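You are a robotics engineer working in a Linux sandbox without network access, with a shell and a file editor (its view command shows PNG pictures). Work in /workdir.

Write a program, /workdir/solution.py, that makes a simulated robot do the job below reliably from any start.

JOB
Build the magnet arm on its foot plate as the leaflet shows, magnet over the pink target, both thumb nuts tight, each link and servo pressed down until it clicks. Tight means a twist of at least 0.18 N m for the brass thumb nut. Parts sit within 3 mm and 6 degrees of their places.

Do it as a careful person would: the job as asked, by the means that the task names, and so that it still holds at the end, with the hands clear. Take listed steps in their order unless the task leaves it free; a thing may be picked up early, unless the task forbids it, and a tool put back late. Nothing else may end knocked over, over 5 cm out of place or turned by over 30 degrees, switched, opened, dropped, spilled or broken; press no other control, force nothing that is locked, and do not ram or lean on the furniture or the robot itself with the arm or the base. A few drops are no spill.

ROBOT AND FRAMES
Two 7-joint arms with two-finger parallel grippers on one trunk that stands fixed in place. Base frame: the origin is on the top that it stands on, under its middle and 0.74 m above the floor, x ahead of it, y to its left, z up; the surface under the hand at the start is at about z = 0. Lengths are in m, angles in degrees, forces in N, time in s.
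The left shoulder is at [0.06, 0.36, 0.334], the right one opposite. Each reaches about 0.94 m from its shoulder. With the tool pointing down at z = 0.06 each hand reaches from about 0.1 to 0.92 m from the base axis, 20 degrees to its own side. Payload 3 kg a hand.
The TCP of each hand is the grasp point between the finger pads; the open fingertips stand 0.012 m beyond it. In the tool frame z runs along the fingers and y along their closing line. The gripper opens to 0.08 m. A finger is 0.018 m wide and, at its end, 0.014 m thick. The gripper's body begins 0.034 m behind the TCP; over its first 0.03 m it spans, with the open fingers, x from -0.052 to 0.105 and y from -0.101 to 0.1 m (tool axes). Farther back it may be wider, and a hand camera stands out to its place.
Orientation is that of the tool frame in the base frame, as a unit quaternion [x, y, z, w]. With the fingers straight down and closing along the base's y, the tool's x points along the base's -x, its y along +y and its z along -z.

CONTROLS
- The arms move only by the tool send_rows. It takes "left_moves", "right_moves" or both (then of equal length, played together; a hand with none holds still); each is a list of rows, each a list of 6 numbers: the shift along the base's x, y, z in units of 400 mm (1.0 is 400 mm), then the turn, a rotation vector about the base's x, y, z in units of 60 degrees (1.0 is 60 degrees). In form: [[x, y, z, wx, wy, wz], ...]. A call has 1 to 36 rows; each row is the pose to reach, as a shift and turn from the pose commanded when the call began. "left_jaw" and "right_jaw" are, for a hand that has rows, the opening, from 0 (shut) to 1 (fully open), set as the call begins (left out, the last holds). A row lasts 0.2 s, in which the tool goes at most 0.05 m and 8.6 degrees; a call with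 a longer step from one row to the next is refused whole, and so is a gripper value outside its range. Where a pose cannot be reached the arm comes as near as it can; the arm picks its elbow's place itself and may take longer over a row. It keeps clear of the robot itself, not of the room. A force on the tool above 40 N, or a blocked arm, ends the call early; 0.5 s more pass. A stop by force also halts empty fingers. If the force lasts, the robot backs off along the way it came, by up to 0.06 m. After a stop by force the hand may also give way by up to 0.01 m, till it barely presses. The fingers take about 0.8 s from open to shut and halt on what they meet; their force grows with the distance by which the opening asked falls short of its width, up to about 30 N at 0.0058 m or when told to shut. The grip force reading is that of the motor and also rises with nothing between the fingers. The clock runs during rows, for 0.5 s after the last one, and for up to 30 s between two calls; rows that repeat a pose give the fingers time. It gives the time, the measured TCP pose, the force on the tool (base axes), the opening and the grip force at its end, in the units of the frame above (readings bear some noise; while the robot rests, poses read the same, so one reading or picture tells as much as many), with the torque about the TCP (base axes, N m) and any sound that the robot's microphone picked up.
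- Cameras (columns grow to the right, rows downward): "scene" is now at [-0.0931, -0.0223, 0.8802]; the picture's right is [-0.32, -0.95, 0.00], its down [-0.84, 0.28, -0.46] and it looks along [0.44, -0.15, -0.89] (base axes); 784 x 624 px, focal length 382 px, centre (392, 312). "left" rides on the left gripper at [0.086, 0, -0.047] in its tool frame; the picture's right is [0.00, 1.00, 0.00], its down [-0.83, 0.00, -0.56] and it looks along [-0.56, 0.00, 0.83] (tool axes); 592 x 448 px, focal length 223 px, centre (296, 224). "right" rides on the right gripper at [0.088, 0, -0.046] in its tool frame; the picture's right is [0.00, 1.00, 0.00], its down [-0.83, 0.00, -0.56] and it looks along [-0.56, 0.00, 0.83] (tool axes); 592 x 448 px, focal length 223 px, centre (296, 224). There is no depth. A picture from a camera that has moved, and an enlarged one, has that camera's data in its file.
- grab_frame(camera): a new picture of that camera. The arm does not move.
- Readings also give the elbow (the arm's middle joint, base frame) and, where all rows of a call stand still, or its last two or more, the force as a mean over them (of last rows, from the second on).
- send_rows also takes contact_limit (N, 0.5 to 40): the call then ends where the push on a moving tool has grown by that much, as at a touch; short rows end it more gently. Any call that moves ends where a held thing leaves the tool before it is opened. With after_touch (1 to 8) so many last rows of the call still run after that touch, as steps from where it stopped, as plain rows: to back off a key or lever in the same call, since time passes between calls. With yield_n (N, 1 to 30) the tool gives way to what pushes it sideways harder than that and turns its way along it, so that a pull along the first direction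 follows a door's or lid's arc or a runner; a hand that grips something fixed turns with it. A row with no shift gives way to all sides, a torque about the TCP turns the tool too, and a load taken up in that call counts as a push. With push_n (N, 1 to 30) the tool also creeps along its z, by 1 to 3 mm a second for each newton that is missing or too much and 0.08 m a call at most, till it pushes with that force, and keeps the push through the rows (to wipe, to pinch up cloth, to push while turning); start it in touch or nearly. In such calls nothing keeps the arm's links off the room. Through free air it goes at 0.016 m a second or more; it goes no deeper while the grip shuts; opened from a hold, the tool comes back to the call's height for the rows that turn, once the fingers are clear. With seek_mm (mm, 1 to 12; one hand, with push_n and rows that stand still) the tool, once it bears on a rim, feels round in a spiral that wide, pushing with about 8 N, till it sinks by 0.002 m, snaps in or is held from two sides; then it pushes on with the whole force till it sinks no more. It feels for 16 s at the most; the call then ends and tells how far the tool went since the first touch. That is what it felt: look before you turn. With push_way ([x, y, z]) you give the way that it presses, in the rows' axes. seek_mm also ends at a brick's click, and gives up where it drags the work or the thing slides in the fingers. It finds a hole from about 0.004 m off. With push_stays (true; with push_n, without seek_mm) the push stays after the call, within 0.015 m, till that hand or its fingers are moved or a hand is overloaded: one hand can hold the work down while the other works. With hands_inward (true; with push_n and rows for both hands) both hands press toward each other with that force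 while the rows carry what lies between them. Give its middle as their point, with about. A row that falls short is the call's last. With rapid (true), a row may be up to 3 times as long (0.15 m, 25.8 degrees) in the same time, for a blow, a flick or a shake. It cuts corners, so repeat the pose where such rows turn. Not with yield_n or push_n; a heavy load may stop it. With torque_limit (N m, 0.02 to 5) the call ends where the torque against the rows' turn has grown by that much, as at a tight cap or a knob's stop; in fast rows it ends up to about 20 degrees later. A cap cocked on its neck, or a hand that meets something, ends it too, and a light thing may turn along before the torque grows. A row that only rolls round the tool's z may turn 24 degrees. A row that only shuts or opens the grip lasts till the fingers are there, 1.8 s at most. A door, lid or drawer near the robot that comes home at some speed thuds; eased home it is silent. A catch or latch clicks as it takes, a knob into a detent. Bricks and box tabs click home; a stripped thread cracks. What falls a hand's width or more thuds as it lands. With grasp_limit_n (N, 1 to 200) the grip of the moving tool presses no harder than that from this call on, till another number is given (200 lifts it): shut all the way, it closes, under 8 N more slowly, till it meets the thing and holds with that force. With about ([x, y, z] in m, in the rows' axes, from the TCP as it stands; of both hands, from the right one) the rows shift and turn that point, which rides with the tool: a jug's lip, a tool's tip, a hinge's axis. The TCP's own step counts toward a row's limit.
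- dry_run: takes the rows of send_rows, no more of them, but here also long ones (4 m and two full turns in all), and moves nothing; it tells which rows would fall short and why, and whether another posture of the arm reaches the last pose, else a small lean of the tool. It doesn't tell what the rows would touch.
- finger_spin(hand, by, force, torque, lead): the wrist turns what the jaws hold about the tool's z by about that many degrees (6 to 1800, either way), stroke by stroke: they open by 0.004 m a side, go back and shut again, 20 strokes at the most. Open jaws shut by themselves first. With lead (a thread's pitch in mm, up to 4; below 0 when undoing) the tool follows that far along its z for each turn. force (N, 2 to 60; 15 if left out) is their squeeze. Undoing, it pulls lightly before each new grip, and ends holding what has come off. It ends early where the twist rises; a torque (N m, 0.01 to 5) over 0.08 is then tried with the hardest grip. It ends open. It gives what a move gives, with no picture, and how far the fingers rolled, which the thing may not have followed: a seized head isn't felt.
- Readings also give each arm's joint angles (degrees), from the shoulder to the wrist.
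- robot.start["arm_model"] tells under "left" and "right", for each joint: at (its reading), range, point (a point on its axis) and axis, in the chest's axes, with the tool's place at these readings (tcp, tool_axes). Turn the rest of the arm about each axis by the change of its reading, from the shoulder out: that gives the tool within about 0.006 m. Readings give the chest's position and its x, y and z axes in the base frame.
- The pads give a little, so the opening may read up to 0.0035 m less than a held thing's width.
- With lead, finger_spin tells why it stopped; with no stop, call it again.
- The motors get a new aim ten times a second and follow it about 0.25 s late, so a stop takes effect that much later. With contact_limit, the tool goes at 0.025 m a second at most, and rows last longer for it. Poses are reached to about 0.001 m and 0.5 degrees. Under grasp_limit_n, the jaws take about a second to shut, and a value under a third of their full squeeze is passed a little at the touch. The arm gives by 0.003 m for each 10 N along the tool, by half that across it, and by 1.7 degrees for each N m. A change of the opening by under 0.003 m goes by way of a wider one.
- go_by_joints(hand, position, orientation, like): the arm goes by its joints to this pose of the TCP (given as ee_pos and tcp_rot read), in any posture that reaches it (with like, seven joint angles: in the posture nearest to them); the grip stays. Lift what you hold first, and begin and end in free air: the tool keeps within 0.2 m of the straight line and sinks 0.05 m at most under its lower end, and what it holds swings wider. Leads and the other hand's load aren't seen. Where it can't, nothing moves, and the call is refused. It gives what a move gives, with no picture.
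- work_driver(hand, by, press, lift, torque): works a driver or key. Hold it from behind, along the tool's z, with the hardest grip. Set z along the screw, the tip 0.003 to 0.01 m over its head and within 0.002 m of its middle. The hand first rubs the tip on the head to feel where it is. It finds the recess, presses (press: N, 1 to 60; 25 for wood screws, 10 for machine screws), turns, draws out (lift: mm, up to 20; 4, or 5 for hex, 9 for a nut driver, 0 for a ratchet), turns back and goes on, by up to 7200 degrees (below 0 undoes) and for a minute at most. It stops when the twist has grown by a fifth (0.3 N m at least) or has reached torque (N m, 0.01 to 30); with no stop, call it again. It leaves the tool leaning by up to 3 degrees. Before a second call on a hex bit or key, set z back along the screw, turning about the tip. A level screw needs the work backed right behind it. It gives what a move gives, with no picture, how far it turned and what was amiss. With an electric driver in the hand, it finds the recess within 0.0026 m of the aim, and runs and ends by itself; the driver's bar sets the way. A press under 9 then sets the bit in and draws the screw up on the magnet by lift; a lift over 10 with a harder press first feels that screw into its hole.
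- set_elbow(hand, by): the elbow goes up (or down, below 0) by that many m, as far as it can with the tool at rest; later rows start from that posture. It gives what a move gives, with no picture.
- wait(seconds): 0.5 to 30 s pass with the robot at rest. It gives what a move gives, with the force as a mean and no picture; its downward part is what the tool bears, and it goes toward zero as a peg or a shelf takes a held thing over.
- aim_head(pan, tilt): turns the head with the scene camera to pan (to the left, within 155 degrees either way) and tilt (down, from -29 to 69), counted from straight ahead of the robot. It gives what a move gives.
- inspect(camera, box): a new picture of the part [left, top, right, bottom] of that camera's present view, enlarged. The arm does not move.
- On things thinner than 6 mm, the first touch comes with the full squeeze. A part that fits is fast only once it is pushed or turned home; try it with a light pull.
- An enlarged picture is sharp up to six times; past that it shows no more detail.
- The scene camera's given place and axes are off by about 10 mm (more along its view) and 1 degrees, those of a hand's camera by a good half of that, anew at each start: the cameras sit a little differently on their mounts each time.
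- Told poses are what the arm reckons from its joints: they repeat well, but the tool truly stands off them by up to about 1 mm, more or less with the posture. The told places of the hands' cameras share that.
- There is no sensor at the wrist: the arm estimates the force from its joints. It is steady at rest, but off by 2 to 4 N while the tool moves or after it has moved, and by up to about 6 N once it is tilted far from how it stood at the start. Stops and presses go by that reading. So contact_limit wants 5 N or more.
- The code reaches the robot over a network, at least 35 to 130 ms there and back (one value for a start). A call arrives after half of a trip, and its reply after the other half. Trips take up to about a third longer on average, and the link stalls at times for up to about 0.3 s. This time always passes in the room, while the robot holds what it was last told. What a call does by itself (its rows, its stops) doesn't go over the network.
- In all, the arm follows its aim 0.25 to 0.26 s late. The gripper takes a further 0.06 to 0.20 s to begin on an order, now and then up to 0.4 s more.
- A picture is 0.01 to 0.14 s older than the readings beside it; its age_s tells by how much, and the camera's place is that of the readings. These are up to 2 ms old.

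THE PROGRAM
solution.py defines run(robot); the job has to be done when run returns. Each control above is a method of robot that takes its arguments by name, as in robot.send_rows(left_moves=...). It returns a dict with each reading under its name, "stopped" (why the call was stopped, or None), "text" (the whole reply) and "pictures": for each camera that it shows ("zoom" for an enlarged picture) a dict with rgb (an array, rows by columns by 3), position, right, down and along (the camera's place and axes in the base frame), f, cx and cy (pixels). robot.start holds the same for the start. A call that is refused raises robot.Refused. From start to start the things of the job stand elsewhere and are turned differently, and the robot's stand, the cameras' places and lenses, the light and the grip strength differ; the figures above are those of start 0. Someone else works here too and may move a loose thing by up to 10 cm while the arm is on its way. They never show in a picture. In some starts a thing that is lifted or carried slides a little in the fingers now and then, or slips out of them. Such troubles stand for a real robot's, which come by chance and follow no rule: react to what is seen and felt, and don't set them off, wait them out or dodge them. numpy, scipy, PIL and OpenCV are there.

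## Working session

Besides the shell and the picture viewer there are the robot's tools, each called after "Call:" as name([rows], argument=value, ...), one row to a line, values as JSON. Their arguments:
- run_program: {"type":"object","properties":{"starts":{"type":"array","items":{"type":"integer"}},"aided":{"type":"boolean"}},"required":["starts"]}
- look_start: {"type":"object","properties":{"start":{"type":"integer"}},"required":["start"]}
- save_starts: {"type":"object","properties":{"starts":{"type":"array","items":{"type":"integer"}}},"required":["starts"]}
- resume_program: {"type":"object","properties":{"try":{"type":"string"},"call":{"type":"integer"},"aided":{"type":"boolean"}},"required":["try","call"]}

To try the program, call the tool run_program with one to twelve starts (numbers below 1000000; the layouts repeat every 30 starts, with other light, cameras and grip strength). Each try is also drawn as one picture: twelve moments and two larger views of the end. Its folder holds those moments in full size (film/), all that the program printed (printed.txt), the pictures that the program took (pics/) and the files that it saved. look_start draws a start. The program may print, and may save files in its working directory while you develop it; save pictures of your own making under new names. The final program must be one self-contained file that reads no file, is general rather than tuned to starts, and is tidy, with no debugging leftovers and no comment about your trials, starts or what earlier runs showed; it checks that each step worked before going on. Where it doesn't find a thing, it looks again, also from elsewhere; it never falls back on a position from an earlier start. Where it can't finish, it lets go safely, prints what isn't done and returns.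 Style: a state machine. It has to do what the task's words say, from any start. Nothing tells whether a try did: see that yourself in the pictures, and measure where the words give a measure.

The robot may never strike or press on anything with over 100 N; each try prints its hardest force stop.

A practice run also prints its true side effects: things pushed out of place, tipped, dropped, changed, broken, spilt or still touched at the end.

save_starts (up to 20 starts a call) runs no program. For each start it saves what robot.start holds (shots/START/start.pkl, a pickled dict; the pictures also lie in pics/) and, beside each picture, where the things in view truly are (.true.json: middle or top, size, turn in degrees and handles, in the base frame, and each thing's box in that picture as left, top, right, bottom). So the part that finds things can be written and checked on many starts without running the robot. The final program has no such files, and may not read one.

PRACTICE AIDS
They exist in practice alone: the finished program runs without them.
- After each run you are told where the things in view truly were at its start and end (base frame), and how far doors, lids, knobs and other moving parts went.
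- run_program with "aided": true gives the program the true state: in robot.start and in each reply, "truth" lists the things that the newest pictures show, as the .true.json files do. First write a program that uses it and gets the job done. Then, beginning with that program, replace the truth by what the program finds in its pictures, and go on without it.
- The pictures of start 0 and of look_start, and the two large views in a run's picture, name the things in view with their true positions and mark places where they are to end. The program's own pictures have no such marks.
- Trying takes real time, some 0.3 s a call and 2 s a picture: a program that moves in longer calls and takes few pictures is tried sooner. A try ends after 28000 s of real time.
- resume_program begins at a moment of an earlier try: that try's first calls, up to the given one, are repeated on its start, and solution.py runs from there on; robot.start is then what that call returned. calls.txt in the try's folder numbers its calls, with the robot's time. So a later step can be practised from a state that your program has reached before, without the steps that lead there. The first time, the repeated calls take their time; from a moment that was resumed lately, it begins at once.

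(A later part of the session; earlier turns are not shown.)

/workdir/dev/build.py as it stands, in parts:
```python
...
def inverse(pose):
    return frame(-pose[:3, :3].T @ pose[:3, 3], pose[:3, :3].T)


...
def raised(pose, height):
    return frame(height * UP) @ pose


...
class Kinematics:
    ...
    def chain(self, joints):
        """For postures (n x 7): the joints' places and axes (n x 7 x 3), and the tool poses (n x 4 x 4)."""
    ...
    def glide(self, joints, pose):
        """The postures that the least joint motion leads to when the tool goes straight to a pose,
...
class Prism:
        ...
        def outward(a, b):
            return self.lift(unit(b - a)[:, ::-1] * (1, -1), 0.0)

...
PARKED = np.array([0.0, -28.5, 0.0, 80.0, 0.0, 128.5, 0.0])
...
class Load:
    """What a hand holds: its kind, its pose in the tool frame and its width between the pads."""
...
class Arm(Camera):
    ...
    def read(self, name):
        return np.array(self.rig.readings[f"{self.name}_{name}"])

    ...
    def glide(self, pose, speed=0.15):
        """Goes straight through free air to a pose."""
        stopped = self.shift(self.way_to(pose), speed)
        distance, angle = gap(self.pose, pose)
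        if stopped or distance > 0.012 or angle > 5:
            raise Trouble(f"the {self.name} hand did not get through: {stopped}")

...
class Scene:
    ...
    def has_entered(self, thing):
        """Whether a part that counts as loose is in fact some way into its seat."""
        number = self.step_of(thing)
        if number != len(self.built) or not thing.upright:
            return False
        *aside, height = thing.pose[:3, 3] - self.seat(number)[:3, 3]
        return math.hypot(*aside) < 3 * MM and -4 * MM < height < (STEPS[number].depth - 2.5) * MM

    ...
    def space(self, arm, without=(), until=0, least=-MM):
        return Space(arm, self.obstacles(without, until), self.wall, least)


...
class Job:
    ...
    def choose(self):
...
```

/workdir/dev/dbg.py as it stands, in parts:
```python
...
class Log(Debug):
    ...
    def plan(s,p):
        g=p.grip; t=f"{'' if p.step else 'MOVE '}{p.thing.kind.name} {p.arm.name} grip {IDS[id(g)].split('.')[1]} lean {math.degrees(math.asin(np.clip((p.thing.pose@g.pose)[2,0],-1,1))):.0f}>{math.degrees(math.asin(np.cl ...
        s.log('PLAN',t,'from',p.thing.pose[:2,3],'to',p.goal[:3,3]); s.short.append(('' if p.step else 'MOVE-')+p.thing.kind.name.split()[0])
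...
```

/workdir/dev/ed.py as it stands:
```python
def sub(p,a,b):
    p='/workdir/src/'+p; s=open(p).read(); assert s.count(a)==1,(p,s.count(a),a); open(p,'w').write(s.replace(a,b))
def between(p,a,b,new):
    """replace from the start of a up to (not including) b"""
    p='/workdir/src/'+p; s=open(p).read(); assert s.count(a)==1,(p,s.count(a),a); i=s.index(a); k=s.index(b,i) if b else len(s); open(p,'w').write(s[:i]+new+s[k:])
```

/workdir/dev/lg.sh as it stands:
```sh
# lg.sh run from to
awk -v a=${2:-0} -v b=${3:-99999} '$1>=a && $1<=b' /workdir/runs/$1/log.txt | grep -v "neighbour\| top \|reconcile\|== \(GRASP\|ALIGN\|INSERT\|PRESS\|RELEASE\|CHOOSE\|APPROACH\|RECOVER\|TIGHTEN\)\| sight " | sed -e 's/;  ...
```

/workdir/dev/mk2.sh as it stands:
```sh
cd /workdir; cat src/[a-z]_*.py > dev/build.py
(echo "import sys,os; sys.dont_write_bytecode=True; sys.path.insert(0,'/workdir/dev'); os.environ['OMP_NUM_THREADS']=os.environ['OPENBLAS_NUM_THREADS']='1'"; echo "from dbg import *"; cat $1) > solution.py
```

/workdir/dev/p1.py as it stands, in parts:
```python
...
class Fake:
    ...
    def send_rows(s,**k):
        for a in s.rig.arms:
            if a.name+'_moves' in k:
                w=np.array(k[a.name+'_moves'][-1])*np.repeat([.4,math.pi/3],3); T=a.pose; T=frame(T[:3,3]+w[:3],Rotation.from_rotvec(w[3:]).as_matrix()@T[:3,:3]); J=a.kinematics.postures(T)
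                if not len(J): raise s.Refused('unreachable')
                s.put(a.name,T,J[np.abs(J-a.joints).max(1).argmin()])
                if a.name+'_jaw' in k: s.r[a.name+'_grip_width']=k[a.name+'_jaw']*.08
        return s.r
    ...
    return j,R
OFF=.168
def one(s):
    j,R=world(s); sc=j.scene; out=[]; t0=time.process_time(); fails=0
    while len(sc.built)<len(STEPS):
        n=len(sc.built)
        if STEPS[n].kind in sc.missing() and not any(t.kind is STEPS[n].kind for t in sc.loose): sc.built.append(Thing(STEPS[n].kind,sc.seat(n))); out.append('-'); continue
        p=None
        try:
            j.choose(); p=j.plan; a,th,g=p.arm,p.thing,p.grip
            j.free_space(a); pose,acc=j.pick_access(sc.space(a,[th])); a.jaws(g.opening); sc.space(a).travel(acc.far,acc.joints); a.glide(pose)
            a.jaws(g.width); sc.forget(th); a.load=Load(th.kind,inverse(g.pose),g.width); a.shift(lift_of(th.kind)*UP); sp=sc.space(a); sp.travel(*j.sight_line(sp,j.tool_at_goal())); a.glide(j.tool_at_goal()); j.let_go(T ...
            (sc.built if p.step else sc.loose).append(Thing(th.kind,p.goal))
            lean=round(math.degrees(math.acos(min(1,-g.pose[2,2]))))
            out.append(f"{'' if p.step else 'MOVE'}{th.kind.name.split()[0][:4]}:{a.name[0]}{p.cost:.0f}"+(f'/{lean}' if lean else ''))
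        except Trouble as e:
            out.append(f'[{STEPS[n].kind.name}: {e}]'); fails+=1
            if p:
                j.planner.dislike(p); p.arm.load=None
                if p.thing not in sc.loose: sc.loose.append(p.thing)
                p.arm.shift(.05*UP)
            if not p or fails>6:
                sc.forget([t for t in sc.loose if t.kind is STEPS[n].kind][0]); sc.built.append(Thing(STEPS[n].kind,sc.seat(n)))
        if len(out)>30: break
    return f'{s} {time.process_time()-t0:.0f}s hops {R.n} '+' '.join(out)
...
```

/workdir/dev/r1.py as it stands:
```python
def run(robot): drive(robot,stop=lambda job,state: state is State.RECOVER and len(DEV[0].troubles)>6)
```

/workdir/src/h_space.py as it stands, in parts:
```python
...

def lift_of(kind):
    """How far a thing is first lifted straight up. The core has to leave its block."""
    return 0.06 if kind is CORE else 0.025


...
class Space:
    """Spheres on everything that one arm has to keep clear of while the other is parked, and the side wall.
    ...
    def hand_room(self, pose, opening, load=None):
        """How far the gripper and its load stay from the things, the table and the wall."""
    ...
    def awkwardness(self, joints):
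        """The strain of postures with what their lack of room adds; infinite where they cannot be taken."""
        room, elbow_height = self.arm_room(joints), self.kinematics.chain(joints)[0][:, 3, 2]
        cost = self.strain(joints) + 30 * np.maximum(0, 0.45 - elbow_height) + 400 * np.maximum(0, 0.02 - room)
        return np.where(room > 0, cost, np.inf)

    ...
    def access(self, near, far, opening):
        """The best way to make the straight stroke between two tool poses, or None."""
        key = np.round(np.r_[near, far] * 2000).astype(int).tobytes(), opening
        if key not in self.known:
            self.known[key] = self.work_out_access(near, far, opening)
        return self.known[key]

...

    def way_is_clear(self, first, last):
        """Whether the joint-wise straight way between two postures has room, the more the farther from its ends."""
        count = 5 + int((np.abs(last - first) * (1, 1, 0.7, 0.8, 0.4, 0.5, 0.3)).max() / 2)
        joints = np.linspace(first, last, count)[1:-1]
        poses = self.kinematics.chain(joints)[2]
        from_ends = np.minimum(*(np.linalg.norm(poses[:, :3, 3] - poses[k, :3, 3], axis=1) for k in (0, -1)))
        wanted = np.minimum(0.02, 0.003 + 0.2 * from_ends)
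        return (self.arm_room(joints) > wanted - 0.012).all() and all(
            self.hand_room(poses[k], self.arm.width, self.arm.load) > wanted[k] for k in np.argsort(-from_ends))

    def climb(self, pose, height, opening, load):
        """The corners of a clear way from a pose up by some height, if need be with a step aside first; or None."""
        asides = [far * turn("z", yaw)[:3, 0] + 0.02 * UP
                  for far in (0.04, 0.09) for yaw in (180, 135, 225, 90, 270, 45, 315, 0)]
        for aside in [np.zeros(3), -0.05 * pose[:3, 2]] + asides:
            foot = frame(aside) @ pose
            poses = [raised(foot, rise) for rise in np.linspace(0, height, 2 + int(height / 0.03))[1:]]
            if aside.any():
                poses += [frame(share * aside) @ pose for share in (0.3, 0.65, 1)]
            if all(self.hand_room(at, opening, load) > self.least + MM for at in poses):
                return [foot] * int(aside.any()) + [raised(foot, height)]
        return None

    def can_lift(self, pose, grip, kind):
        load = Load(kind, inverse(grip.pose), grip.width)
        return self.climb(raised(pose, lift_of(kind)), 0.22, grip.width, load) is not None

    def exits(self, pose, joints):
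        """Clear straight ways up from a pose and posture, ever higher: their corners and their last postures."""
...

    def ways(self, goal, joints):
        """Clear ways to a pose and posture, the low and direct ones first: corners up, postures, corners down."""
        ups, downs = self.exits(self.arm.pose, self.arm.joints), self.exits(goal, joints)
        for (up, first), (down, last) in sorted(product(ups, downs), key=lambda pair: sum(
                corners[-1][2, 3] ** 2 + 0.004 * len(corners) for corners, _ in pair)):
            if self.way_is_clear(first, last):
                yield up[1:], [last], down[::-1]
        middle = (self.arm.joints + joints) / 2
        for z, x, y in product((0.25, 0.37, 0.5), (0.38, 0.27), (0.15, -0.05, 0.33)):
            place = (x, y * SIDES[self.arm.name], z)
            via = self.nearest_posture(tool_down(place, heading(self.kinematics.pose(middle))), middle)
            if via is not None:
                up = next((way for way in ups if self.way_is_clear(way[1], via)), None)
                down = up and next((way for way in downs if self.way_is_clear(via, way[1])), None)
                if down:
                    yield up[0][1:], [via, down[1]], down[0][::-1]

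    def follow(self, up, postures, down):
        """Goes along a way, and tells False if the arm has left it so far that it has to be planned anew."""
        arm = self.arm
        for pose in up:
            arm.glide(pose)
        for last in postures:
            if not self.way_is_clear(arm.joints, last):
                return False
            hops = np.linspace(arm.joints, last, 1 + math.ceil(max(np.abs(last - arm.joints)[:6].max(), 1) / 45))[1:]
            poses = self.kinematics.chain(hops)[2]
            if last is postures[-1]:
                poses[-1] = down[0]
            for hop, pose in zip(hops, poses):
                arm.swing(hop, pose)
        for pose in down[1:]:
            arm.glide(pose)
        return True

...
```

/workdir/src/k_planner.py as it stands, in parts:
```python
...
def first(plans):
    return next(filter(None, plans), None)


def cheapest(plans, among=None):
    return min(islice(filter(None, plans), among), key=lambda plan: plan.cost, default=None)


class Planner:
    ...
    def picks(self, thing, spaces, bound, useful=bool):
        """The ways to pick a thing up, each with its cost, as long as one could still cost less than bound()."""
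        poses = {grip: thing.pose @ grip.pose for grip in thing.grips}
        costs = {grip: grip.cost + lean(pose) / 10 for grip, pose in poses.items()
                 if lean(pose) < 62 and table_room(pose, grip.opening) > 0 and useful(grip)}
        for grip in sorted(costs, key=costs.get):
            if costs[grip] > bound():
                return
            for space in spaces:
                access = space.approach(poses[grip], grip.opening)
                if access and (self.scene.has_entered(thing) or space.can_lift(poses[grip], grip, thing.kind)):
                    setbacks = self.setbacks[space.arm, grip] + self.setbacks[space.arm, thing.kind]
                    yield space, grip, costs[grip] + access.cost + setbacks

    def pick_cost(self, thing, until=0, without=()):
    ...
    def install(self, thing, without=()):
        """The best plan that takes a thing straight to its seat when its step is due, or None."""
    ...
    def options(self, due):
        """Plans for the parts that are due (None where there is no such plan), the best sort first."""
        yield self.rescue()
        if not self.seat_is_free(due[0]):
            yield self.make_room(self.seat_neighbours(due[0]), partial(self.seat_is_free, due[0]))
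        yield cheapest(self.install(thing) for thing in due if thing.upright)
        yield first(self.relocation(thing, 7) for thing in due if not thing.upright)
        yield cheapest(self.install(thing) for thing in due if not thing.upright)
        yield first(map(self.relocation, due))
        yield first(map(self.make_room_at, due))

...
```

```bash
cd /workdir/dev; cat > /tmp/e.py <<'EOF'
from ed import *
between('h_space.py','    def way_is_clear(self','    def climb(self','''    def way_is_clear(self, start, end, tight_ends=(0, -1)):
        """Whether the joint-wise straight way between two postures has room. Near its tight ends less will do."""
        joints = np.linspace(start, end, 5 + int((np.abs(end - start) * JOINT_WEIGHTS).max() / 2))
        poses, arm_room = self.kinematics.chain(joints)[2], self.arm_room(joints)
        for_arm, for_hand = np.full(len(joints), 0.008), np.full(len(joints), 0.02)
        for k in tight_ends:
            gain = 0.2 * np.linalg.norm((poses - poses[k])[:, :3] * (0.04, 0.04, 0.04, 1), axis=(1, 2))
            own_room = self.hand_room(poses[k], self.arm.width, self.arm.load)
            for_arm = np.minimum(for_arm, min(-0.009, arm_room[k] - 0.004) + gain)
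            for_hand = np.minimum(for_hand, min(0.003, own_room - 0.001) + gain)
        return (arm_room > for_arm).all() and all(
            self.hand_room(poses[k], self.arm.width, self.arm.load) > for_hand[k] for k in np.argsort(-for_hand))

''')
sub('h_space.py','''def lift_of(kind):''','''JOINT_WEIGHTS = np.array([1, 1, 0.7, 0.8, 0.4, 0.5, 0.3])


def lift_of(kind):''')
between('h_space.py','    def ways(self','    def follow(self','''    def grow(self, tree, target):
        """Extends a tree of ways (corners and postures) toward a posture as far as there is room; gives the way."""
        corners, postures = min(tree, key=lambda way: np.linalg.norm((way[1][-1] - target) * JOINT_WEIGHTS))
        count = math.ceil(np.abs((target - postures[-1]) * JOINT_WEIGHTS).max() / 15)
        for joints in np.linspace(postures[-1], target, count + 1)[1:]:
            if not self.way_is_clear(postures[-1], joints, [0]):
                break
            postures = postures + [joints]
            tree.append((corners, postures))
        return corners, postures

    def shortened(self, postures):
        """The postures after the first that are left of a way when its corners are cut."""
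        if len(postures) < 2:
            return []
        reached = next((k for k in range(len(postures) - 1, 1, -1) if self.way_is_clear(postures[0], postures[k])), 1)
        return [postures[reached]] + self.shortened(postures[reached:])

    def ways(self, goal, joints):
        """Clear ways to a pose and posture: corners up, postures, corners down. The low and direct ones come first,
        then detours from two trees that grow toward random postures."""
        ups, downs = self.exits(self.arm.pose, self.arm.joints), self.exits(goal, joints)
        for (up, start), (down, end) in sorted(product(ups, downs), key=lambda pair: sum(
                corners[-1][2, 3] ** 2 + 0.004 * len(corners) for corners, _ in pair)):
            if self.way_is_clear(start, end):
                yield up[1:], [end], down[::-1]
        trees = [[(corners, [posture]) for corners, posture in exits] for exits in (ups, downs)]
        random, kinematics = np.random.default_rng(0), self.kinematics
        for count in range(400):
            target = random.dirichlet((1, 1, 1)) @ (self.arm.joints, joints, PARKED) + random.normal(0, 10 + count / 10, 7)
            target = np.clip(target, kinematics.low + 10, kinematics.high - 10)
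            (up, outward), (down, inward) = (self.grow(tree, target) for tree in trees)
            if self.way_is_clear(outward[-1], inward[-1]):
                yield up[1:], self.shortened(outward + inward[::-1]), down[::-1]

''')
sub('h_space.py','''        for last in postures:
            if not self.way_is_clear(arm.joints, last):
                return False
            hops = np.linspace(arm.joints, last, 1 + math.ceil(max(np.abs(last - arm.joints)[:6].max(), 1) / 45))[1:]
            poses = self.kinematics.chain(hops)[2]
            if last is postures[-1]:''','''        for joints in postures:
            if not self.way_is_clear(arm.joints, joints):
                return False
            hops = np.linspace(arm.joints, joints, 1 + math.ceil(max(np.abs(joints - arm.joints)[:6].max(), 1) / 45))[1:]
            poses = self.kinematics.chain(hops)[2]
            if joints is postures[-1]:''')
sub('h_space.py','''    def can_lift(self, pose, grip, kind):
        load = Load(kind, inverse(grip.pose), grip.width)
        return self.climb(raised(pose, lift_of(kind)), 0.22, grip.width, load) is not None
''','''    def lift_cost(self, pose, joints, grip, kind):
        """How awkward it is to take a gripped thing up and out; infinite if the hand has no way."""
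        corners = self.climb(raised(pose, lift_of(kind)), 0.22, grip.width, Load(kind, inverse(grip.pose), grip.width))
        if not corners:
            return math.inf
        return min(10, self.awkwardness(self.kinematics.glide(joints, raised(corners[-1], -0.08))[0])[0] / 3)
''')
sub('k_planner.py','''                if access and (self.scene.has_entered(thing) or space.can_lift(poses[grip], grip, thing.kind)):
                    setbacks = self.setbacks[space.arm, grip] + self.setbacks[space.arm, thing.kind]
                    yield space, grip, costs[grip] + access.cost + setbacks
''','''                if access:
                    cost = costs[grip] + access.cost + self.setbacks[space.arm, grip] + self.setbacks[space.arm, thing.kind]
                    if not self.scene.has_entered(thing):
                        cost += space.lift_cost(poses[grip], access.joints, grip, thing.kind)
                    if cost < math.inf:
                        yield space, grip, cost
''')
EOF
export OMP_NUM_THREADS=1 OPENBLAS_NUM_THREADS=1; python -B - < /tmp/e.py; sh mk.sh
python - <<'EOF'
s=open('/workdir/dev/p1.py').read()
s=s.replace("""            j.choose(); p=j.plan;""","""            R.det=0; j.choose(); p=j.plan;""").replace("""+(f'/{lean}' if lean else ''))""","""+(f'/{lean}' if lean else '')+(f'~{R.det}' if R.det else ''))""")
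s=s.replace("OFF=.168","""OFF=.168
_g=Space.grow
def grow(s,*a): s.arm.rig.robot.det+=1; return _g(s,*a)
Space.grow=grow""")
s=s.replace("""J=a.kinematics.postures(T)
""","""J=a.kinematics.postures(T); G,ok=a.kinematics.glide(a.joints,T)
                if ok[0] and (G>a.kinematics.low+2).all() and (G<a.kinematics.high-2).all(): J=G
""")
open('/workdir/dev/p1.py','w').write(s)
EOF
time python -B p1.py
```

```text
0 45s hops 62 base:l2 bras:r2 MOVEred:r3 bras:l4 grey:l11/15 shou:l2 red:r2 elbo:r17/30 MOVEyell:r17/45 yell:l5 blue:r15/15 red:r6 stee:r9/15
1 36s hops 69 MOVEelbo:r2~4 base:r2~12 bras:r6 MOVEbras:l13/20 bras:r2 grey:r16 shou:r8/15 red:l3 elbo:r9 yell:l9 blue:l14/15 red:r15 stee:l8
2 35s hops 63 base:l6 bras:r6 MOVEred:r2 bras:r2 grey:r7 shou:r4 red:r2 elbo:l17/30 MOVEyell:r7 yell:r20/15~12 blue:r13/15 red:r9/15 stee:l9
3 27s hops 59 base:l11 bras:r4 bras:l4 grey:l6/15 shou:r3 red:l6 elbo:l2 MOVEyell:r11/15 yell:r7 blue:r3 red:r9 stee:l8
4 15s hops 54 base:l2 bras:r9 bras:r9 grey:r3 shou:l3 red:l2 - yell:l9 blue:l2 red:r5 stee:l8
5 58s hops 67 MOVEelbo:r3 base:r2 bras:r2 bras:r4 MOVEshou:r2 grey:r11/15 shou:r2 red:l2 elbo:r3 MOVEyell:l13 yell:r10 blue:r8 red:r17/15~612 stee:r13/15
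6 26s hops 68 base:l2 bras:l3 bras:l8 grey:r2 shou:r2 red:r27/45~24 elbo:l13/15 MOVEyell:r15 yell:r18/30~6 blue:l15/15 red:r9 stee:l7
7 23s hops 62 base:l11 bras:r3 bras:l7 grey:r2 shou:r12/15 red:l2 elbo:r4 yell:l8 blue:l2 red:l20/30 stee:l7
8 33s hops 63 base:l12 bras:r3 bras:r3 grey:l13/30 shou:r5 red:l2 elbo:l4 yell:l20/30 blue:r8 red:l20/15~146 stee:l14/15
9 42s hops 54 base:l18/15~112 bras:l16~4 MOVEbras:l11/20 bras:l4 grey:l12 shou:l3 red:r1 elbo:r19/45 yell:l12~74 blue:r3 red:r4 stee:r17/30
10 41s hops 92 [base servo: there is no clear way for the right arm] base:r69/30~214 bras:l2 MOVEred:r3 bras:l3 grey:r2 shou:l2 red:r3 elbo:l6 yell:r43~138 blue:l8/15 red:r9/15 stee:l12/15
11 48s hops 71 MOVEelbo:r22/30~494 base:r4 bras:l3 bras:l4 grey:l3 shou:r16~112 red:r2 elbo:r7/15 yell:r38~346 blue:r12/15 red:l12/15 stee:r10/15
12 35s hops 63 base:l3 bras:l1 bras:l5 grey:r15/15 shou:r4 red:l22/30 elbo:l8 MOVEyell:l13/15 yell:l9 blue:l7 red:r15/15~218 stee:l10/15
13 40s hops 61 base:r4 bras:r2 MOVEbras:r8/20 bras:l2 grey:l8/15 shou:r10 red:l2 elbo:l2 MOVEyell:l19/45 yell:l5 blue:r3 red:l10/15 stee:l11
14 31s hops 45 base:r2 bras:r2 MOVEbras:r10/20 bras:r1 grey:r6 shou:r2 red:l8/15 elbo:l4 yell:l13/15 blue:l6 red:r14/30 stee:l8
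15 31s hops 53 base:r2 bras:l3 bras:l5 grey:r21/30 shou:r4 red:l3 elbo:l13 yell:l9 blue:l24/30 red:l17/45 stee:l11/15
16 25s hops 52 base:r4 bras:r2 bras:l3 grey:l3 shou:l2 red:l2 elbo:l7 yell:r4 blue:l2 red:r21/15 stee:l13/15
17 26s hops 50 base:r10/15 bras:r2 bras:r2 MOVEgrey:r5 grey:r2 shou:r2 red:l2 elbo:l12/15 yell:r7 blue:r8 red:l5 stee:l12/15
18 21s hops 52 base:l24/45 bras:l2 bras:r2 grey:r2 shou:r14/15 red:l10/15 elbo:l2 yell:l21/30 blue:l3 red:r10/15 stee:l10/15
19 16s hops 56 base:r2 bras:l3 bras:l8 grey:r9/15 shou:r3 red:r5 elbo:l3 yell:l12/15 blue:r11 red:r5 stee:l11/15
real	6m7.720s
user	10m58.442s
sys	0m0.616s
```

```bash
cd /workdir/dev; cat > /tmp/e.py <<'EOF'
from ed import *
sub('k_planner.py','''        yield cheapest(self.install(thing) for thing in due if thing.upright)
''','''        direct = cheapest(self.install(thing) for thing in due if thing.upright)
        if direct and direct.cost > 28:
            yield first(plan for plan in map(self.relocation, due) if plan and plan.cost < direct.cost - 12)
        yield direct
''')
EOF
export OMP_NUM_THREADS=1 OPENBLAS_NUM_THREADS=1; python -B - < /tmp/e.py; sh mk2.sh dev/r1.py; time python -B p1.py 10 11
```

```text
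10 45s hops 96 MOVEbase:l16/15 base:r10 bras:l2 MOVEred:r2 bras:l3 grey:r2 shou:l2 red:r2 elbo:l6 MOVEyell:l13/15 yell:r7 blue:l8/15 red:r9/15 stee:l12/15
11 57s hops 69 MOVEelbo:r22/30~494 base:r4 bras:l3 bras:l4 grey:l3 shou:r16~112 red:r2 elbo:r7/15 MOVEyell:r17/30 yell:r3 blue:r12/15 red:l12/15 stee:r10/15
real	1m0.489s
user	1m44.178s
sys	0m0.234s
```

Call:
run_program(starts=[31,32,35,36,39,40,41,46], aided=true)

```text
start 31: the program ran to its end; ended at 830 s after 589 calls; force stops 0; side effects: none; picture: runs/025_start31/film.png
truly, at the start (base frame, m): base servo middle [0.326, 0.236, 0.024], turned -16.0 degrees; red magnet coil middle [0.303, 0.356, 0.027], turned -148.0 degrees; steel magnet core middle [0.391, -0.334, 0.047], turned 110.0 degrees; brass thumb nut middle [0.202, -0.093, 0.008], turned 5.0 degrees; brass thumb nut middle [0.368, -0.236, 0.008], turned -162.0 degrees; grey turntable middle [0.233, 0.043, 0.011], turned 137.0 degrees; shoulder servo middle [0.136, 0.219, 0.026], turned -124.0 degrees; red link middle [0.185, -0.035, 0.055], turned -157.0 degrees; elbow servo middle [0.451, 0.031, 0.021], turned 93.0 degrees; yellow link middle [0.255, -0.205, 0.018], turned -101.0 degrees; blue magnet bracket middle [0.163, -0.239, 0.006], turned 103.0 degrees; magnet arm leaflet middle [0.598, -0.045, 0.133], turned -88.0 degrees; drilled wood block middle [0.391, -0.334, 0.025], turned -70.0 degrees; gear drive leaflet middle [0.593, 0.45, 0.133], turned -90.0 degrees
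truly, at the end (base frame, m): base servo middle [0.354, 0.03, 0.037], turned 90.0 degrees; red magnet coil middle [0.356, -0.107, 0.227], turned -58.0 degrees; steel magnet core middle [0.356, -0.107, 0.222], turned -29.0 degrees; brass thumb nut middle [0.354, -0.013, 0.057], turned 28.0 degrees; brass thumb nut middle [0.354, 0.073, 0.057], turned -174.0 degrees; grey turntable middle [0.354, 0.03, 0.064], turned 90.0 degrees; shoulder servo middle [0.354, 0.03, 0.088], turned -90.0 degrees; red link middle [0.354, 0.03, 0.143], turned -90.0 degrees; elbow servo middle [0.354, 0.03, 0.207], turned -90.0 degrees; yellow link middle [0.354, -0.011, 0.225], turned -90.0 degrees; blue magnet bracket middle [0.355, -0.088, 0.237], turned -89.0 degrees
The magnet arm is built.
MOVE-elbow base brass MOVE-brass brass grey shoulder red elbow yellow blue red steel steel | built 11 t 830 calls 589 cpu 91 mem 221

start 32: the program ran to its end; ended at 764 s after 560 calls; force stops 0; side effects: none; picture: runs/025_start32/film.png
truly, at the start (base frame, m): base servo middle [0.361, 0.178, 0.024], turned 109.0 degrees; red magnet coil middle [0.229, 0.292, 0.027], turned 76.0 degrees; steel magnet core middle [0.334, -0.369, 0.047], turned 101.0 degrees; brass thumb nut middle [0.263, 0.046, 0.008], turned 85.0 degrees; brass thumb nut middle [0.166, 0.04, 0.008], turned -12.0 degrees; grey turntable middle [0.33, 0.287, 0.011], turned 115.0 degrees; shoulder servo middle [0.239, 0.219, 0.026], turned -46.0 degrees; red link middle [0.249, -0.02, 0.055], turned 25.0 degrees; elbow servo middle [0.19, -0.303, 0.021], turned -114.0 degrees; yellow link middle [0.434, -0.079, 0.018], turned -82.0 degrees; blue magnet bracket middle [0.305, -0.211,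 0.006], turned -8.0 degrees; magnet arm leaflet middle [0.61, -0.048, 0.133], turned -91.0 degrees; drilled wood block middle [0.334, -0.369, 0.025], turned -79.0 degrees; gear drive leaflet middle [0.593, 0.45, 0.133], turned -90.0 degrees
truly, at the end (base frame, m): base servo middle [0.354, 0.029, 0.037], turned 90.0 degrees; red magnet coil middle [0.354, -0.109, 0.227], turned 135.0 degrees; steel magnet core middle [0.354, -0.108, 0.222], turned 150.0 degrees; brass thumb nut middle [0.354, -0.013, 0.057], turned 122.0 degrees; brass thumb nut middle [0.354, 0.073, 0.057], turned -132.0 degrees; grey turntable middle [0.354, 0.029, 0.064], turned 90.0 degrees; shoulder servo middle [0.354, 0.029, 0.088], turned -90.0 degrees; red link middle [0.354, 0.029, 0.143], turned -90.0 degrees; elbow servo middle [0.354, 0.029, 0.207], turned -91.0 degrees; yellow link middle [0.354, -0.012, 0.225], turned -90.0 degrees; blue magnet bracket middle [0.354, -0.089, 0.237], turned -90.0 degrees
The magnet arm is built.
base brass MOVE-red brass grey shoulder [324 the shoulder servo is not where it was] shoulder red elbow MOVE-yellow yellow blue red steel | built 11 t 764 calls 560 cpu 100 mem 221

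start 35: the program ran to its end; ended at 752 s after 536 calls; force stops 0; side effects: none; picture: runs/025_start35/film.png
truly, at the start (base frame, m): base servo middle [0.25, 0.196, 0.024], turned 179.0 degrees; red magnet coil middle [0.071, 0.207, 0.027], turned 175.0 degrees; steel magnet core middle [0.338, -0.409, 0.047], turned 96.0 degrees; brass thumb nut middle [0.393, 0.115, 0.008], turned -30.0 degrees; brass thumb nut middle [0.155, 0.052, 0.008], turned -72.0 degrees; grey turntable middle [0.359, 0.032, 0.011], turned 141.0 degrees; shoulder servo middle [0.274, 0.056, 0.026], turned 138.0 degrees; red link middle [0.399, -0.302, 0.055], turned 129.0 degrees; elbow servo middle [0.471, -0.078, 0.021], turned 90.0 degrees; yellow link middle [0.155, -0.183, 0.018], turned -29.0 degrees; blue magnet bracket middle [0.468, -0.507, 0.006], turned -122.0 degrees; magnet arm leaflet middle [0.609, -0.092, 0.133], turned -89.0 degrees; drilled wood block middle [0.338, -0.409, 0.025], turned -84.0 degrees; gear drive leaflet middle [0.593, 0.35, 0.133], turned -90.0 degrees
truly, at the end (base frame, m): base servo middle [0.354, -0.069, 0.036], turned 90.0 degrees; red magnet coil middle [0.354, -0.206, 0.227], turned -5.0 degrees; steel magnet core middle [0.354, -0.206, 0.222], turned 90.0 degrees; brass thumb nut middle [0.354, -0.027, 0.057], turned -12.0 degrees; brass thumb nut middle [0.354, -0.113, 0.057], turned 159.0 degrees; grey turntable middle [0.354, -0.069, 0.064], turned -90.0 degrees; shoulder servo middle [0.354, -0.069, 0.088], turned -90.0 degrees; red link middle [0.354, -0.07, 0.143], turned 90.0 degrees; elbow servo middle [0.354, -0.07, 0.207], turned 90.0 degrees; yellow link middle [0.354, -0.111, 0.225],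 turned -90.0 degrees; blue magnet bracket middle [0.355, -0.188, 0.237], turned -90.0 degrees
The magnet arm is built.
base brass brass MOVE-grey grey shoulder red elbow MOVE-yellow yellow blue red steel | built 11 t 752 calls 536 cpu 103 mem 222

start 36: the program ran to its end; ended at 745 s after 538 calls; force stops 0; side effects: none; picture: runs/025_start36/film.png
truly, at the start (base frame, m): base servo middle [0.234, -0.031, 0.024], turned 173.0 degrees; red magnet coil middle [0.201, 0.211, 0.027], turned 178.0 degrees; steel magnet core middle [0.352, -0.286, 0.047], turned 89.0 degrees; brass thumb nut middle [0.454, 0.079, 0.008], turned -87.0 degrees; brass thumb nut middle [0.259, -0.19, 0.008], turned -114.0 degrees; grey turntable middle [0.354, 0.164, 0.011], turned 27.0 degrees; shoulder servo middle [0.405, 0.268, 0.026], turned -132.0 degrees; elbow servo middle [0.279, -0.299, 0.021], turned -135.0 degrees; yellow link middle [0.452, -0.075, 0.018], turned 101.0 degrees; blue magnet bracket middle [0.082, -0.201, 0.006], turned -49.0 degrees; magnet arm leaflet middle [0.605, -0.004, 0.133], turned -88.0 degrees; drilled wood block middle [0.352, -0.286, 0.025], turned -91.0 degrees
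truly, at the end (base frame, m): base servo middle [0.354, 0.03, 0.037], turned -90.0 degrees; red magnet coil middle [0.355, -0.109, 0.227], turned 117.0 degrees; steel magnet core middle [0.354, -0.109, 0.222], turned 90.0 degrees; brass thumb nut middle [0.354, -0.013, 0.057], turned 118.0 degrees; brass thumb nut middle [0.354, 0.073, 0.057], turned -52.0 degrees; grey turntable middle [0.354, 0.03, 0.064], turned -90.0 degrees; shoulder servo middle [0.354, 0.03, 0.088], turned -90.0 degrees; red link middle [0.354, 0.029, 0.143], turned 90.0 degrees; elbow servo middle [0.354, 0.029, 0.207], turned 90.0 degrees; yellow link middle [0.354, -0.012, 0.225], turned -90.0 degrees; blue magnet bracket middle [0.354, -0.089, 0.237], turned -91.0 degrees
The magnet arm is built.
base brass brass grey shoulder red elbow MOVE-yellow yellow blue red steel steel | built 11 t 745 calls 538 cpu 86 mem 224

start 39: the program ran to its end; ended at 748 s after 532 calls; force stops 0; side effects: none; picture: runs/025_start39/film.png
truly, at the start (base frame, m): base servo middle [0.089, -0.142, 0.024], turned -56.0 degrees; red magnet coil middle [0.223, 0.038, 0.027], turned -1.0 degrees; brass thumb nut middle [0.129, 0.029, 0.008], turned 32.0 degrees; brass thumb nut middle [0.22, -0.29, 0.008], turned -145.0 degrees; grey turntable middle [0.446, -0.129, 0.011], turned 79.0 degrees; shoulder servo middle [0.244, -0.022, 0.026], turned -9.0 degrees; red link middle [0.517, -0.517, 0.055], turned 132.0 degrees; elbow servo middle [0.294, -0.399, 0.021], turned -24.0 degrees; yellow link middle [0.216, -0.203, 0.018], turned 149.0 degrees; blue magnet bracket middle [0.359, -0.68, 0.006], turned -75.0 degrees; magnet arm leaflet middle [0.608, -0.195, 0.133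], turned -92.0 degrees; gear drive leaflet middle [0.593, 0.25, 0.133], turned -90.0 degrees; drilled wood block middle [0.254, -0.483, 0.025], turned -96.0 degrees; red thumb nut middle [0.224, 0.241, 0.081], turned -90.0 degrees; black output gear middle [0.224, 0.241, 0.048], turned -90.0 degrees; blue bridge middle [0.224, 0.26, 0.052], turned -90.0 degrees
truly, at the end (base frame, m): base servo middle [0.354, -0.17, 0.037], turned 90.0 degrees; red magnet coil middle [0.355, -0.307, 0.227], turned -121.0 degrees; steel magnet core middle [0.355, -0.307, 0.222], turned 90.0 degrees; brass thumb nut middle [0.354, -0.213, 0.057], turned -119.0 degrees; brass thumb nut middle [0.354, -0.127, 0.057], turned -86.0 degrees; grey turntable middle [0.354, -0.17, 0.064], turned -90.0 degrees; shoulder servo middle [0.354, -0.171, 0.088], turned -90.0 degrees; red link middle [0.354, -0.171, 0.143], turned -90.0 degrees; elbow servo middle [0.354, -0.171, 0.207], turned 90.0 degrees; yellow link middle [0.354, -0.212, 0.225], turned -90.0 degrees; blue magnet bracket middle [0.355, -0.289, 0.237], turned -90.0 degrees
The magnet arm is built.
base brass MOVE-brass brass grey shoulder red elbow yellow blue red steel steel | built 11 t 748 calls 532 cpu 103 mem 221

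start 40: the program ran to its end; ended at 645 s after 438 calls; force stops 0; side effects: none; picture: runs/025_start40/film.png
truly, at the start (base frame, m): base servo middle [0.137, -0.049, 0.024], turned 176.0 degrees; red magnet coil middle [0.169, 0.229, 0.027], turned -14.0 degrees; steel magnet core middle [0.222, -0.272, 0.047], turned 71.0 degrees; brass thumb nut middle [0.416, 0.372, 0.008], turned 57.0 degrees; brass thumb nut middle [0.43, 0.178, 0.008], turned -167.0 degrees; grey turntable middle [0.449, -0.072, 0.011], turned -153.0 degrees; shoulder servo middle [0.258, -0.056, 0.026], turned -60.0 degrees; red link middle [0.236, 0.026, 0.055], turned 41.0 degrees; elbow servo middle [0.338, -0.376, 0.021], turned -176.0 degrees; yellow link middle [0.198, -0.158, 0.018], turned 14.0 degrees; blue magnet bracket middle [0.346, -0.211, 0.006], turned 116.0 degrees; magnet arm leaflet middle [0.604, 0.003, 0.133], turned -91.0 degrees; drilled wood block middle [0.222, -0.272, 0.025], turned -109.0 degrees; gear drive leaflet middle [0.593, 0.45, 0.133], turned -90.0 degrees
truly, at the end (base frame, m): base servo middle [0.354, 0.031, 0.037], turned -90.0 degrees; red magnet coil middle [0.169, 0.229, 0.027], turned -14.0 degrees; steel magnet core middle [0.222, -0.272, 0.047], turned 71.0 degrees; brass thumb nut middle [0.354, -0.013, 0.057], turned -101.0 degrees; brass thumb nut middle [0.354, 0.073, 0.057], turned -169.0 degrees; grey turntable middle [0.354, 0.031, 0.064], turned -90.0 degrees; shoulder servo middle [0.354, 0.031, 0.088], turned -90.0 degrees; red link middle [0.545, -0.267, 0.017], turned -119.0 degrees; elbow servo middle [0.338, -0.376, 0.021], turned -176.0 degrees; yellow link middle [0.198, -0.158, 0.018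], turned 14.0 degrees; blue magnet bracket middle [0.346, -0.211, 0.006], turned 116.0 degrees; magnet arm leaflet middle [0.604, 0.003, 0.133], turned -91.0 degrees; drilled wood block middle [0.222, -0.272, 0.025], turned -109.0 degrees; red thumb nut middle [0.224, 0.441, 0.081], turned -90.0 degrees; black output gear middle [0.224, 0.441, 0.048], turned -90.0 degrees
MOVE-base base MOVE-red [138 the red link slipped out of the right hand] brass [159 the brass thumb nut slipped out of the left hand] brass brass grey shoulder [438 no hand can bring the red link to its seat] [438 no hand can bring the red link to its seat] [438 no hand can bring the red link to its seat] [438 no hand can bring the red link to its seat] [438 no hand can bring the red link to its seat] | built 5 t 645 calls 438 cpu 115 mem 222

start 41: the program ran to its end; ended at 633 s after 367 calls; force stops 0; side effects: arm shoulder servo is still touched; picture: runs/025_start41/film.png
truly, at the start (base frame, m): base servo middle [0.152, 0.03, 0.024], turned 3.0 degrees; red magnet coil middle [0.31, 0.026, 0.027], turned 52.0 degrees; steel magnet core middle [0.328, -0.52, 0.047], turned 74.0 degrees; brass thumb nut middle [0.309, -0.039, 0.008], turned -55.0 degrees; brass thumb nut middle [0.26, -0.217, 0.008], turned 119.0 degrees; grey turntable middle [0.186, -0.142, 0.011], turned -17.0 degrees; shoulder servo middle [0.08, 0.124, 0.026], turned -121.0 degrees; red link middle [0.465, -0.59, 0.055], turned -76.0 degrees; elbow servo middle [0.432, -0.295, 0.021], turned -146.0 degrees; yellow link middle [0.254, -0.423, 0.018], turned 20.0 degrees; blue magnet bracket middle [0.395, -0.424, 0.006], turned -103.0 degrees; magnet arm leaflet middle [0.595, -0.221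, 0.133], turned -97.0 degrees; drilled wood block middle [0.328, -0.52, 0.025], turned -106.0 degrees; gear drive leaflet middle [0.593, 0.25, 0.133], turned -90.0 degrees
truly, at the end (base frame, m): base servo middle [0.355, -0.17, 0.037], turned -90.0 degrees; red magnet coil middle [0.31, 0.026, 0.027], turned 52.0 degrees; steel magnet core middle [0.328, -0.52, 0.047], turned 74.0 degrees; brass thumb nut middle [0.354, -0.213, 0.057], turned -50.0 degrees; brass thumb nut middle [0.354, -0.127, 0.057], turned -35.0 degrees; grey turntable middle [0.355, -0.17, 0.064], turned 90.0 degrees; shoulder servo middle [0.027, 0.139, 0.051], turned -118.0 degrees; red link middle [0.465, -0.59, 0.055], turned -76.0 degrees; elbow servo middle [0.432, -0.295, 0.021], turned -146.0 degrees; yellow link middle [0.254, -0.423, 0.018], turned 20.0 degrees; blue magnet bracket middle [0.395, -0.424, 0.006], turned -103.0 degrees; red thumb nut middle [0.224, 0.241, 0.081], turned -90.0 degrees; black output gear middle [0.224, 0.241, 0.048], turned -90.0 degrees; blue bridge middle [0.224, 0.26, 0.052], turned -90.0 degrees; stripped brown gear middle [0.224, 0.279, 0.047], turned -90.0 degrees; new white gear middle [0.214, 0.4, 0.017], turned 90.0 degrees
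base brass brass grey shoulder [301 the shoulder servo is not where it was] shoulder [320 the left hand cannot get to the shoulder servo this way] shoulder [334 there is no clear way for the left arm] shoulder [345 there is no clear way for the left arm] shoulder [367 there is no clear way for the left arm] [367 there is no clear way for the left arm] [367 there is no clear way for the left arm] | built 4 t 633 calls 367 cpu 209 mem 222

start 46: the program ran to its end; ended at 814 s after 581 calls; force stops 0; side effects: none; picture: runs/025_start46/film.png
truly, at the start (base frame, m): base servo middle [0.383, 0.33, 0.024], turned 157.0 degrees; red magnet coil middle [0.226, 0.32, 0.027], turned 174.0 degrees; steel magnet core middle [0.156, -0.238, 0.047], turned 115.0 degrees; brass thumb nut middle [0.33, 0.256, 0.008], turned -102.0 degrees; brass thumb nut middle [0.456, 0.054, 0.008], turned 165.0 degrees; grey turntable middle [0.242, -0.006, 0.011], turned 112.0 degrees; shoulder servo middle [0.386, 0.169, 0.026], turned -3.0 degrees; red link middle [0.425, -0.248, 0.055], turned -52.0 degrees; elbow servo middle [0.417, -0.153, 0.021], turned -154.0 degrees; yellow link middle [0.226, 0.192, 0.018], turned 10.0 degrees; blue magnet bracket middle [0.269, -0.205, 0.006], turned -17.0 degrees; magnet arm leaflet middle [0.599, -0.012, 0.133], turned -93.0 degrees; gear drive leaflet middle [0.593, 0.45, 0.133], turned -90.0 degrees; drilled wood block middle [0.156, -0.238, 0.025], turned -65.0 degrees
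truly, at the end (base frame, m): base servo middle [0.354, 0.031, 0.037], turned -90.0 degrees; red magnet coil middle [0.354, -0.108, 0.227], turned 139.0 degrees; steel magnet core middle [0.355, -0.108, 0.222], turned 32.0 degrees; brass thumb nut middle [0.354, -0.013, 0.057], turned 132.0 degrees; brass thumb nut middle [0.354, 0.073, 0.057], turned 78.0 degrees; grey turntable middle [0.354, 0.031, 0.064], turned 90.0 degrees; shoulder servo middle [0.354, 0.031, 0.088], turned -90.0 degrees; red link middle [0.354, 0.03, 0.143], turned -90.0 degrees; elbow servo middle [0.354, 0.03, 0.207], turned 90.0 degrees; yellow link middle [0.354, -0.011, 0.225], turned -90.0 degrees; blue magnet bracket middle [0.354, -0.088, 0.237], turned -90.0 degrees
The magnet arm is built.
base brass brass grey shoulder red elbow yellow blue red steel steel [495 the steel magnet core slipped out of the left hand] steel steel | built 11 t 814 calls 581 cpu 116 mem 223
```

```bash
cd /workdir; sh dev/lg.sh 025_start40 120 170 200; echo; sh dev/lg.sh 025_start41 295 400 200; echo;  sh dev/lg.sh 025_start46 480 540 220; grep " top " runs/025_start40/log.txt | awk '$1>130' | cut -c1-220
```

```text
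120 180s send_rows {contact_limit: 6} row 3 (right hand): TOUCH
120 180s slide off [-0.112,0.333,0.289] rot [-0.197,0.001,0.183] F [0.6,-0.2,2.] T [-0.09,0.22,-0.24] w 13.2
121 182s push off [-0.012,0.333,0.289] rot [-0.197,0.001,0.183] F [-2.6,-4.,13.7] T [-0.17,0.26,-0.32] w 13.2
124 184s fit right base servo 0.66 n981 x4.3 tilt 0.4 err [1.1,-1.2,0.1] yaw 0.2 moved [-0.4,0.,0.2,-6.1,1.4,1.5]
124 184s PLAN MOVE red link right grip 0 lean -0>0 tilt 0>0>0 cost 1.6 from [0.236,0.025] to [0.48,-0.41,0.]
128 191s fit right red link 0.80 n1311 x4.2 tilt 0.1 err [0.63,-0.446,0.242] yaw -0.4
131 193s fit right red link 0.77 n1309 x4.2 tilt 0.2 err [0.5,-1.,0.3] yaw -0.4
133 196s down off [-0.106,-0.302,-0.037] 0.3deg F [0.5,-0.5,0.6] T [-0.09,0.28,0.08] w 46.4
134 198s shut off [-0.106,-0.402,-0.137] 0.3deg F [0.3,0.,1.] T [-0.09,0.22,0.12] w 34.4 0.0348
138 205s go_by_joints {hand: right} stopped (right hand): the held thing left the tool; the commanded pose is now the measured one
138 205s TROUBLE the red link slipped out of the right hand
141 210s == SEARCH 
143 210s PLAN nut left grip 7 lean 0>0 tilt 0>0>0 cost 1.8 from [0.431,0.178] to [0.355,0.073,0.049]
151 227s fit left nut 0.73 n333 x7.6 tilt 0.3 err [1.7,-0.3,0.3] yaw -13.0
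154 229s fit left nut 0.77 n326 x9.9 tilt 0.3 err [1.4,-0.4,0.4] yaw -13.0
156 232s down off [-0.383,0.402,0.309] 0.1deg F [1.5,0.2,-1.] T [-0.16,0.17,0.01] w 37.6
157 233s shut off [-0.383,0.402,0.209] 0.4deg F [3.1,0.1,1.] T [-0.2,0.28,-0.06] w 24.8 0.026
159 237s go_by_joints {hand: left} stopped (left hand): the held thing left the tool; the commanded pose is now the measured one
159 237s TROUBLE the nut slipped out of the left hand
162 242s == SEARCH 
164 242s fit left nut 0.20 n336 x6.1 tilt 2.2 err [-64.6,-67.1,59.5] yaw -12.0 seat 1
169 250s PLAN nut right grip 7 lean 0>0 tilt 0>0>0 cost 2.0 from [0.417,0.145] to [0.355,0.073,0.049]

298 441s fit right shoulder servo 0.77 n534 x5.0 tilt 0.6 err [-0.071,-0.473,-0.082] yaw -0.2
301 442s fit right shoulder servo 0.08 n530 x5.7 tilt 0.8 err [52.7,-15.7,0.6] yaw 1.6
301 442s TROUBLE the shoulder servo is not where it was
304 446s == SEARCH 
306 446s PLAN shoulder servo left grip 16 lean 15>15 tilt 1>0>0 cost 32.3 from [0.027,0.14] to [0.354,-0.169,0.062]
319 483s fit left shoulder servo 0.60 n537 x5.2 tilt 0.4 err [-1.4,-1.3,0.7] yaw 0.3
320 483s TROUBLE the left hand cannot get to the shoulder servo this way
322 486s == SEARCH 
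322 486s PLAN shoulder servo left grip 4 lean -15>-15 tilt 0>0>0 cost 46.5 from [0.025,0.139] to [0.354,-0.169,0.062]
328 507s refused go_by_joints
329 507s refused go_by_joints
330 507s refused go_by_joints
331 507s refused go_by_joints
332 507s refused go_by_joints
333 507s refused go_by_joints
334 507s refused go_by_joints
334 507s TROUBLE there is no clear way for the left arm
337 536s == SEARCH 
337 536s PLAN shoulder servo left grip 17 lean 15>15 tilt 0>0>0 cost 54.3 from [0.025,0.139] to [0.354,-0.169,0.062]
339 542s refused go_by_joints
340 542s refused go_by_joints
341 542s refused go_by_joints
342 542s refused go_by_joints
343 542s refused go_by_joints
344 542s refused go_by_joints
345 542s refused go_by_joints
345 542s TROUBLE there is no clear way for the left arm
348 592s == SEARCH 
348 592s PLAN shoulder servo left grip 4 lean -15>-15 tilt 0>0>0 cost 56.5 from [0.025,0.139] to [0.354,-0.169,0.062]
350 600s refused go_by_joints
351 600s refused go_by_joints
352 600s refused go_by_joints
360 626s fit left shoulder servo 0.79 n465 x5.1 tilt 0.5 err [-0.6,-1.1,-0.] yaw 0.3
363 628s fit left shoulder servo 0.83 n465 x5.9 tilt 0.5 err [-0.315,-0.662,0.547] yaw 0.4
365 631s down off [0.215,-0.658,0.425] 0.1deg F [-0.8,-0.1,2.9] T [-0.19,-0.16,-0.02] w 47.8
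366 632s shut off [0.115,-0.558,0.325] 0.1deg F [-0.4,0.1,2.9] T [-0.13,-0.06,-0.04] w 35.9 0.036
367 633s TROUBLE there is no clear way for the left arm
367 633s TROUBLE there is no clear way for the left arm
367 633s TROUBLE there is no clear way for the left arm

484 686s fit left steel core 0.64 n223 x4.9 tilt 0.7 err [0.1,3.5,2.] yaw 0.7
484 686s PLAN steel core left grip 17 lean -14>-15 tilt 1>0>0 cost 15.0 from [0.156,-0.234] to [0.354,-0.107,0.179]
488 691s fit left steel core 0.62 n201 x4.8 tilt 1.2 err [0.7,3.,1.4] yaw 1.3
491 693s fit left steel core 0.65 n205 x5.2 tilt 1.2 err [1.2,3.,1.5] yaw 1.1
493 696s down off [0.647,-0.23,0.702] 0.2deg F [-1.3,1.1,2.3] T [-0.32,-0.27,-0.17] w 24.4
494 697s shut off [0.247,-0.13,0.702] 0.4deg F [-0.2,0.6,0.6] T [-0.22,-0.12,-0.25] w 11.7 0.0131
495 698s TROUBLE the steel core slipped out of the left hand
499 704s == SEARCH 
530 742s fit right steel core 0.17 n292 x3.0 tilt 1.7 err [196.,129.9,225.9] yaw 22.8 seat 1
143 210s  fit right red link score 0.78 n1358 px/mm 3.0 at [0.545,-0.267,0.018] -119.3 tilt 89.9 err [-0.2,0.,1.] yaw -0.3 truetilt 90 top 0.883 paint 0.934 spill 0 guesses 18
165 242s  fit left brass thumb nut score 0.37 n217 px/mm 5.3 at [0.417,0.145,0.008] 0.0 tilt 0.8 err [1.4,0.2,0.5] yaw -12.0 top 0.935 paint 0.674 spill 0 guesses 24
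169 250s  fit scene brass thumb nut score 0.66 n110 px/mm 1.8 at [0.417,0.145,0.008] -0.0 tilt 0.2 err [1.3,0.,-0.2] yaw -12.0 top 0.977 paint 0.89 spill 0 guesses 25
```

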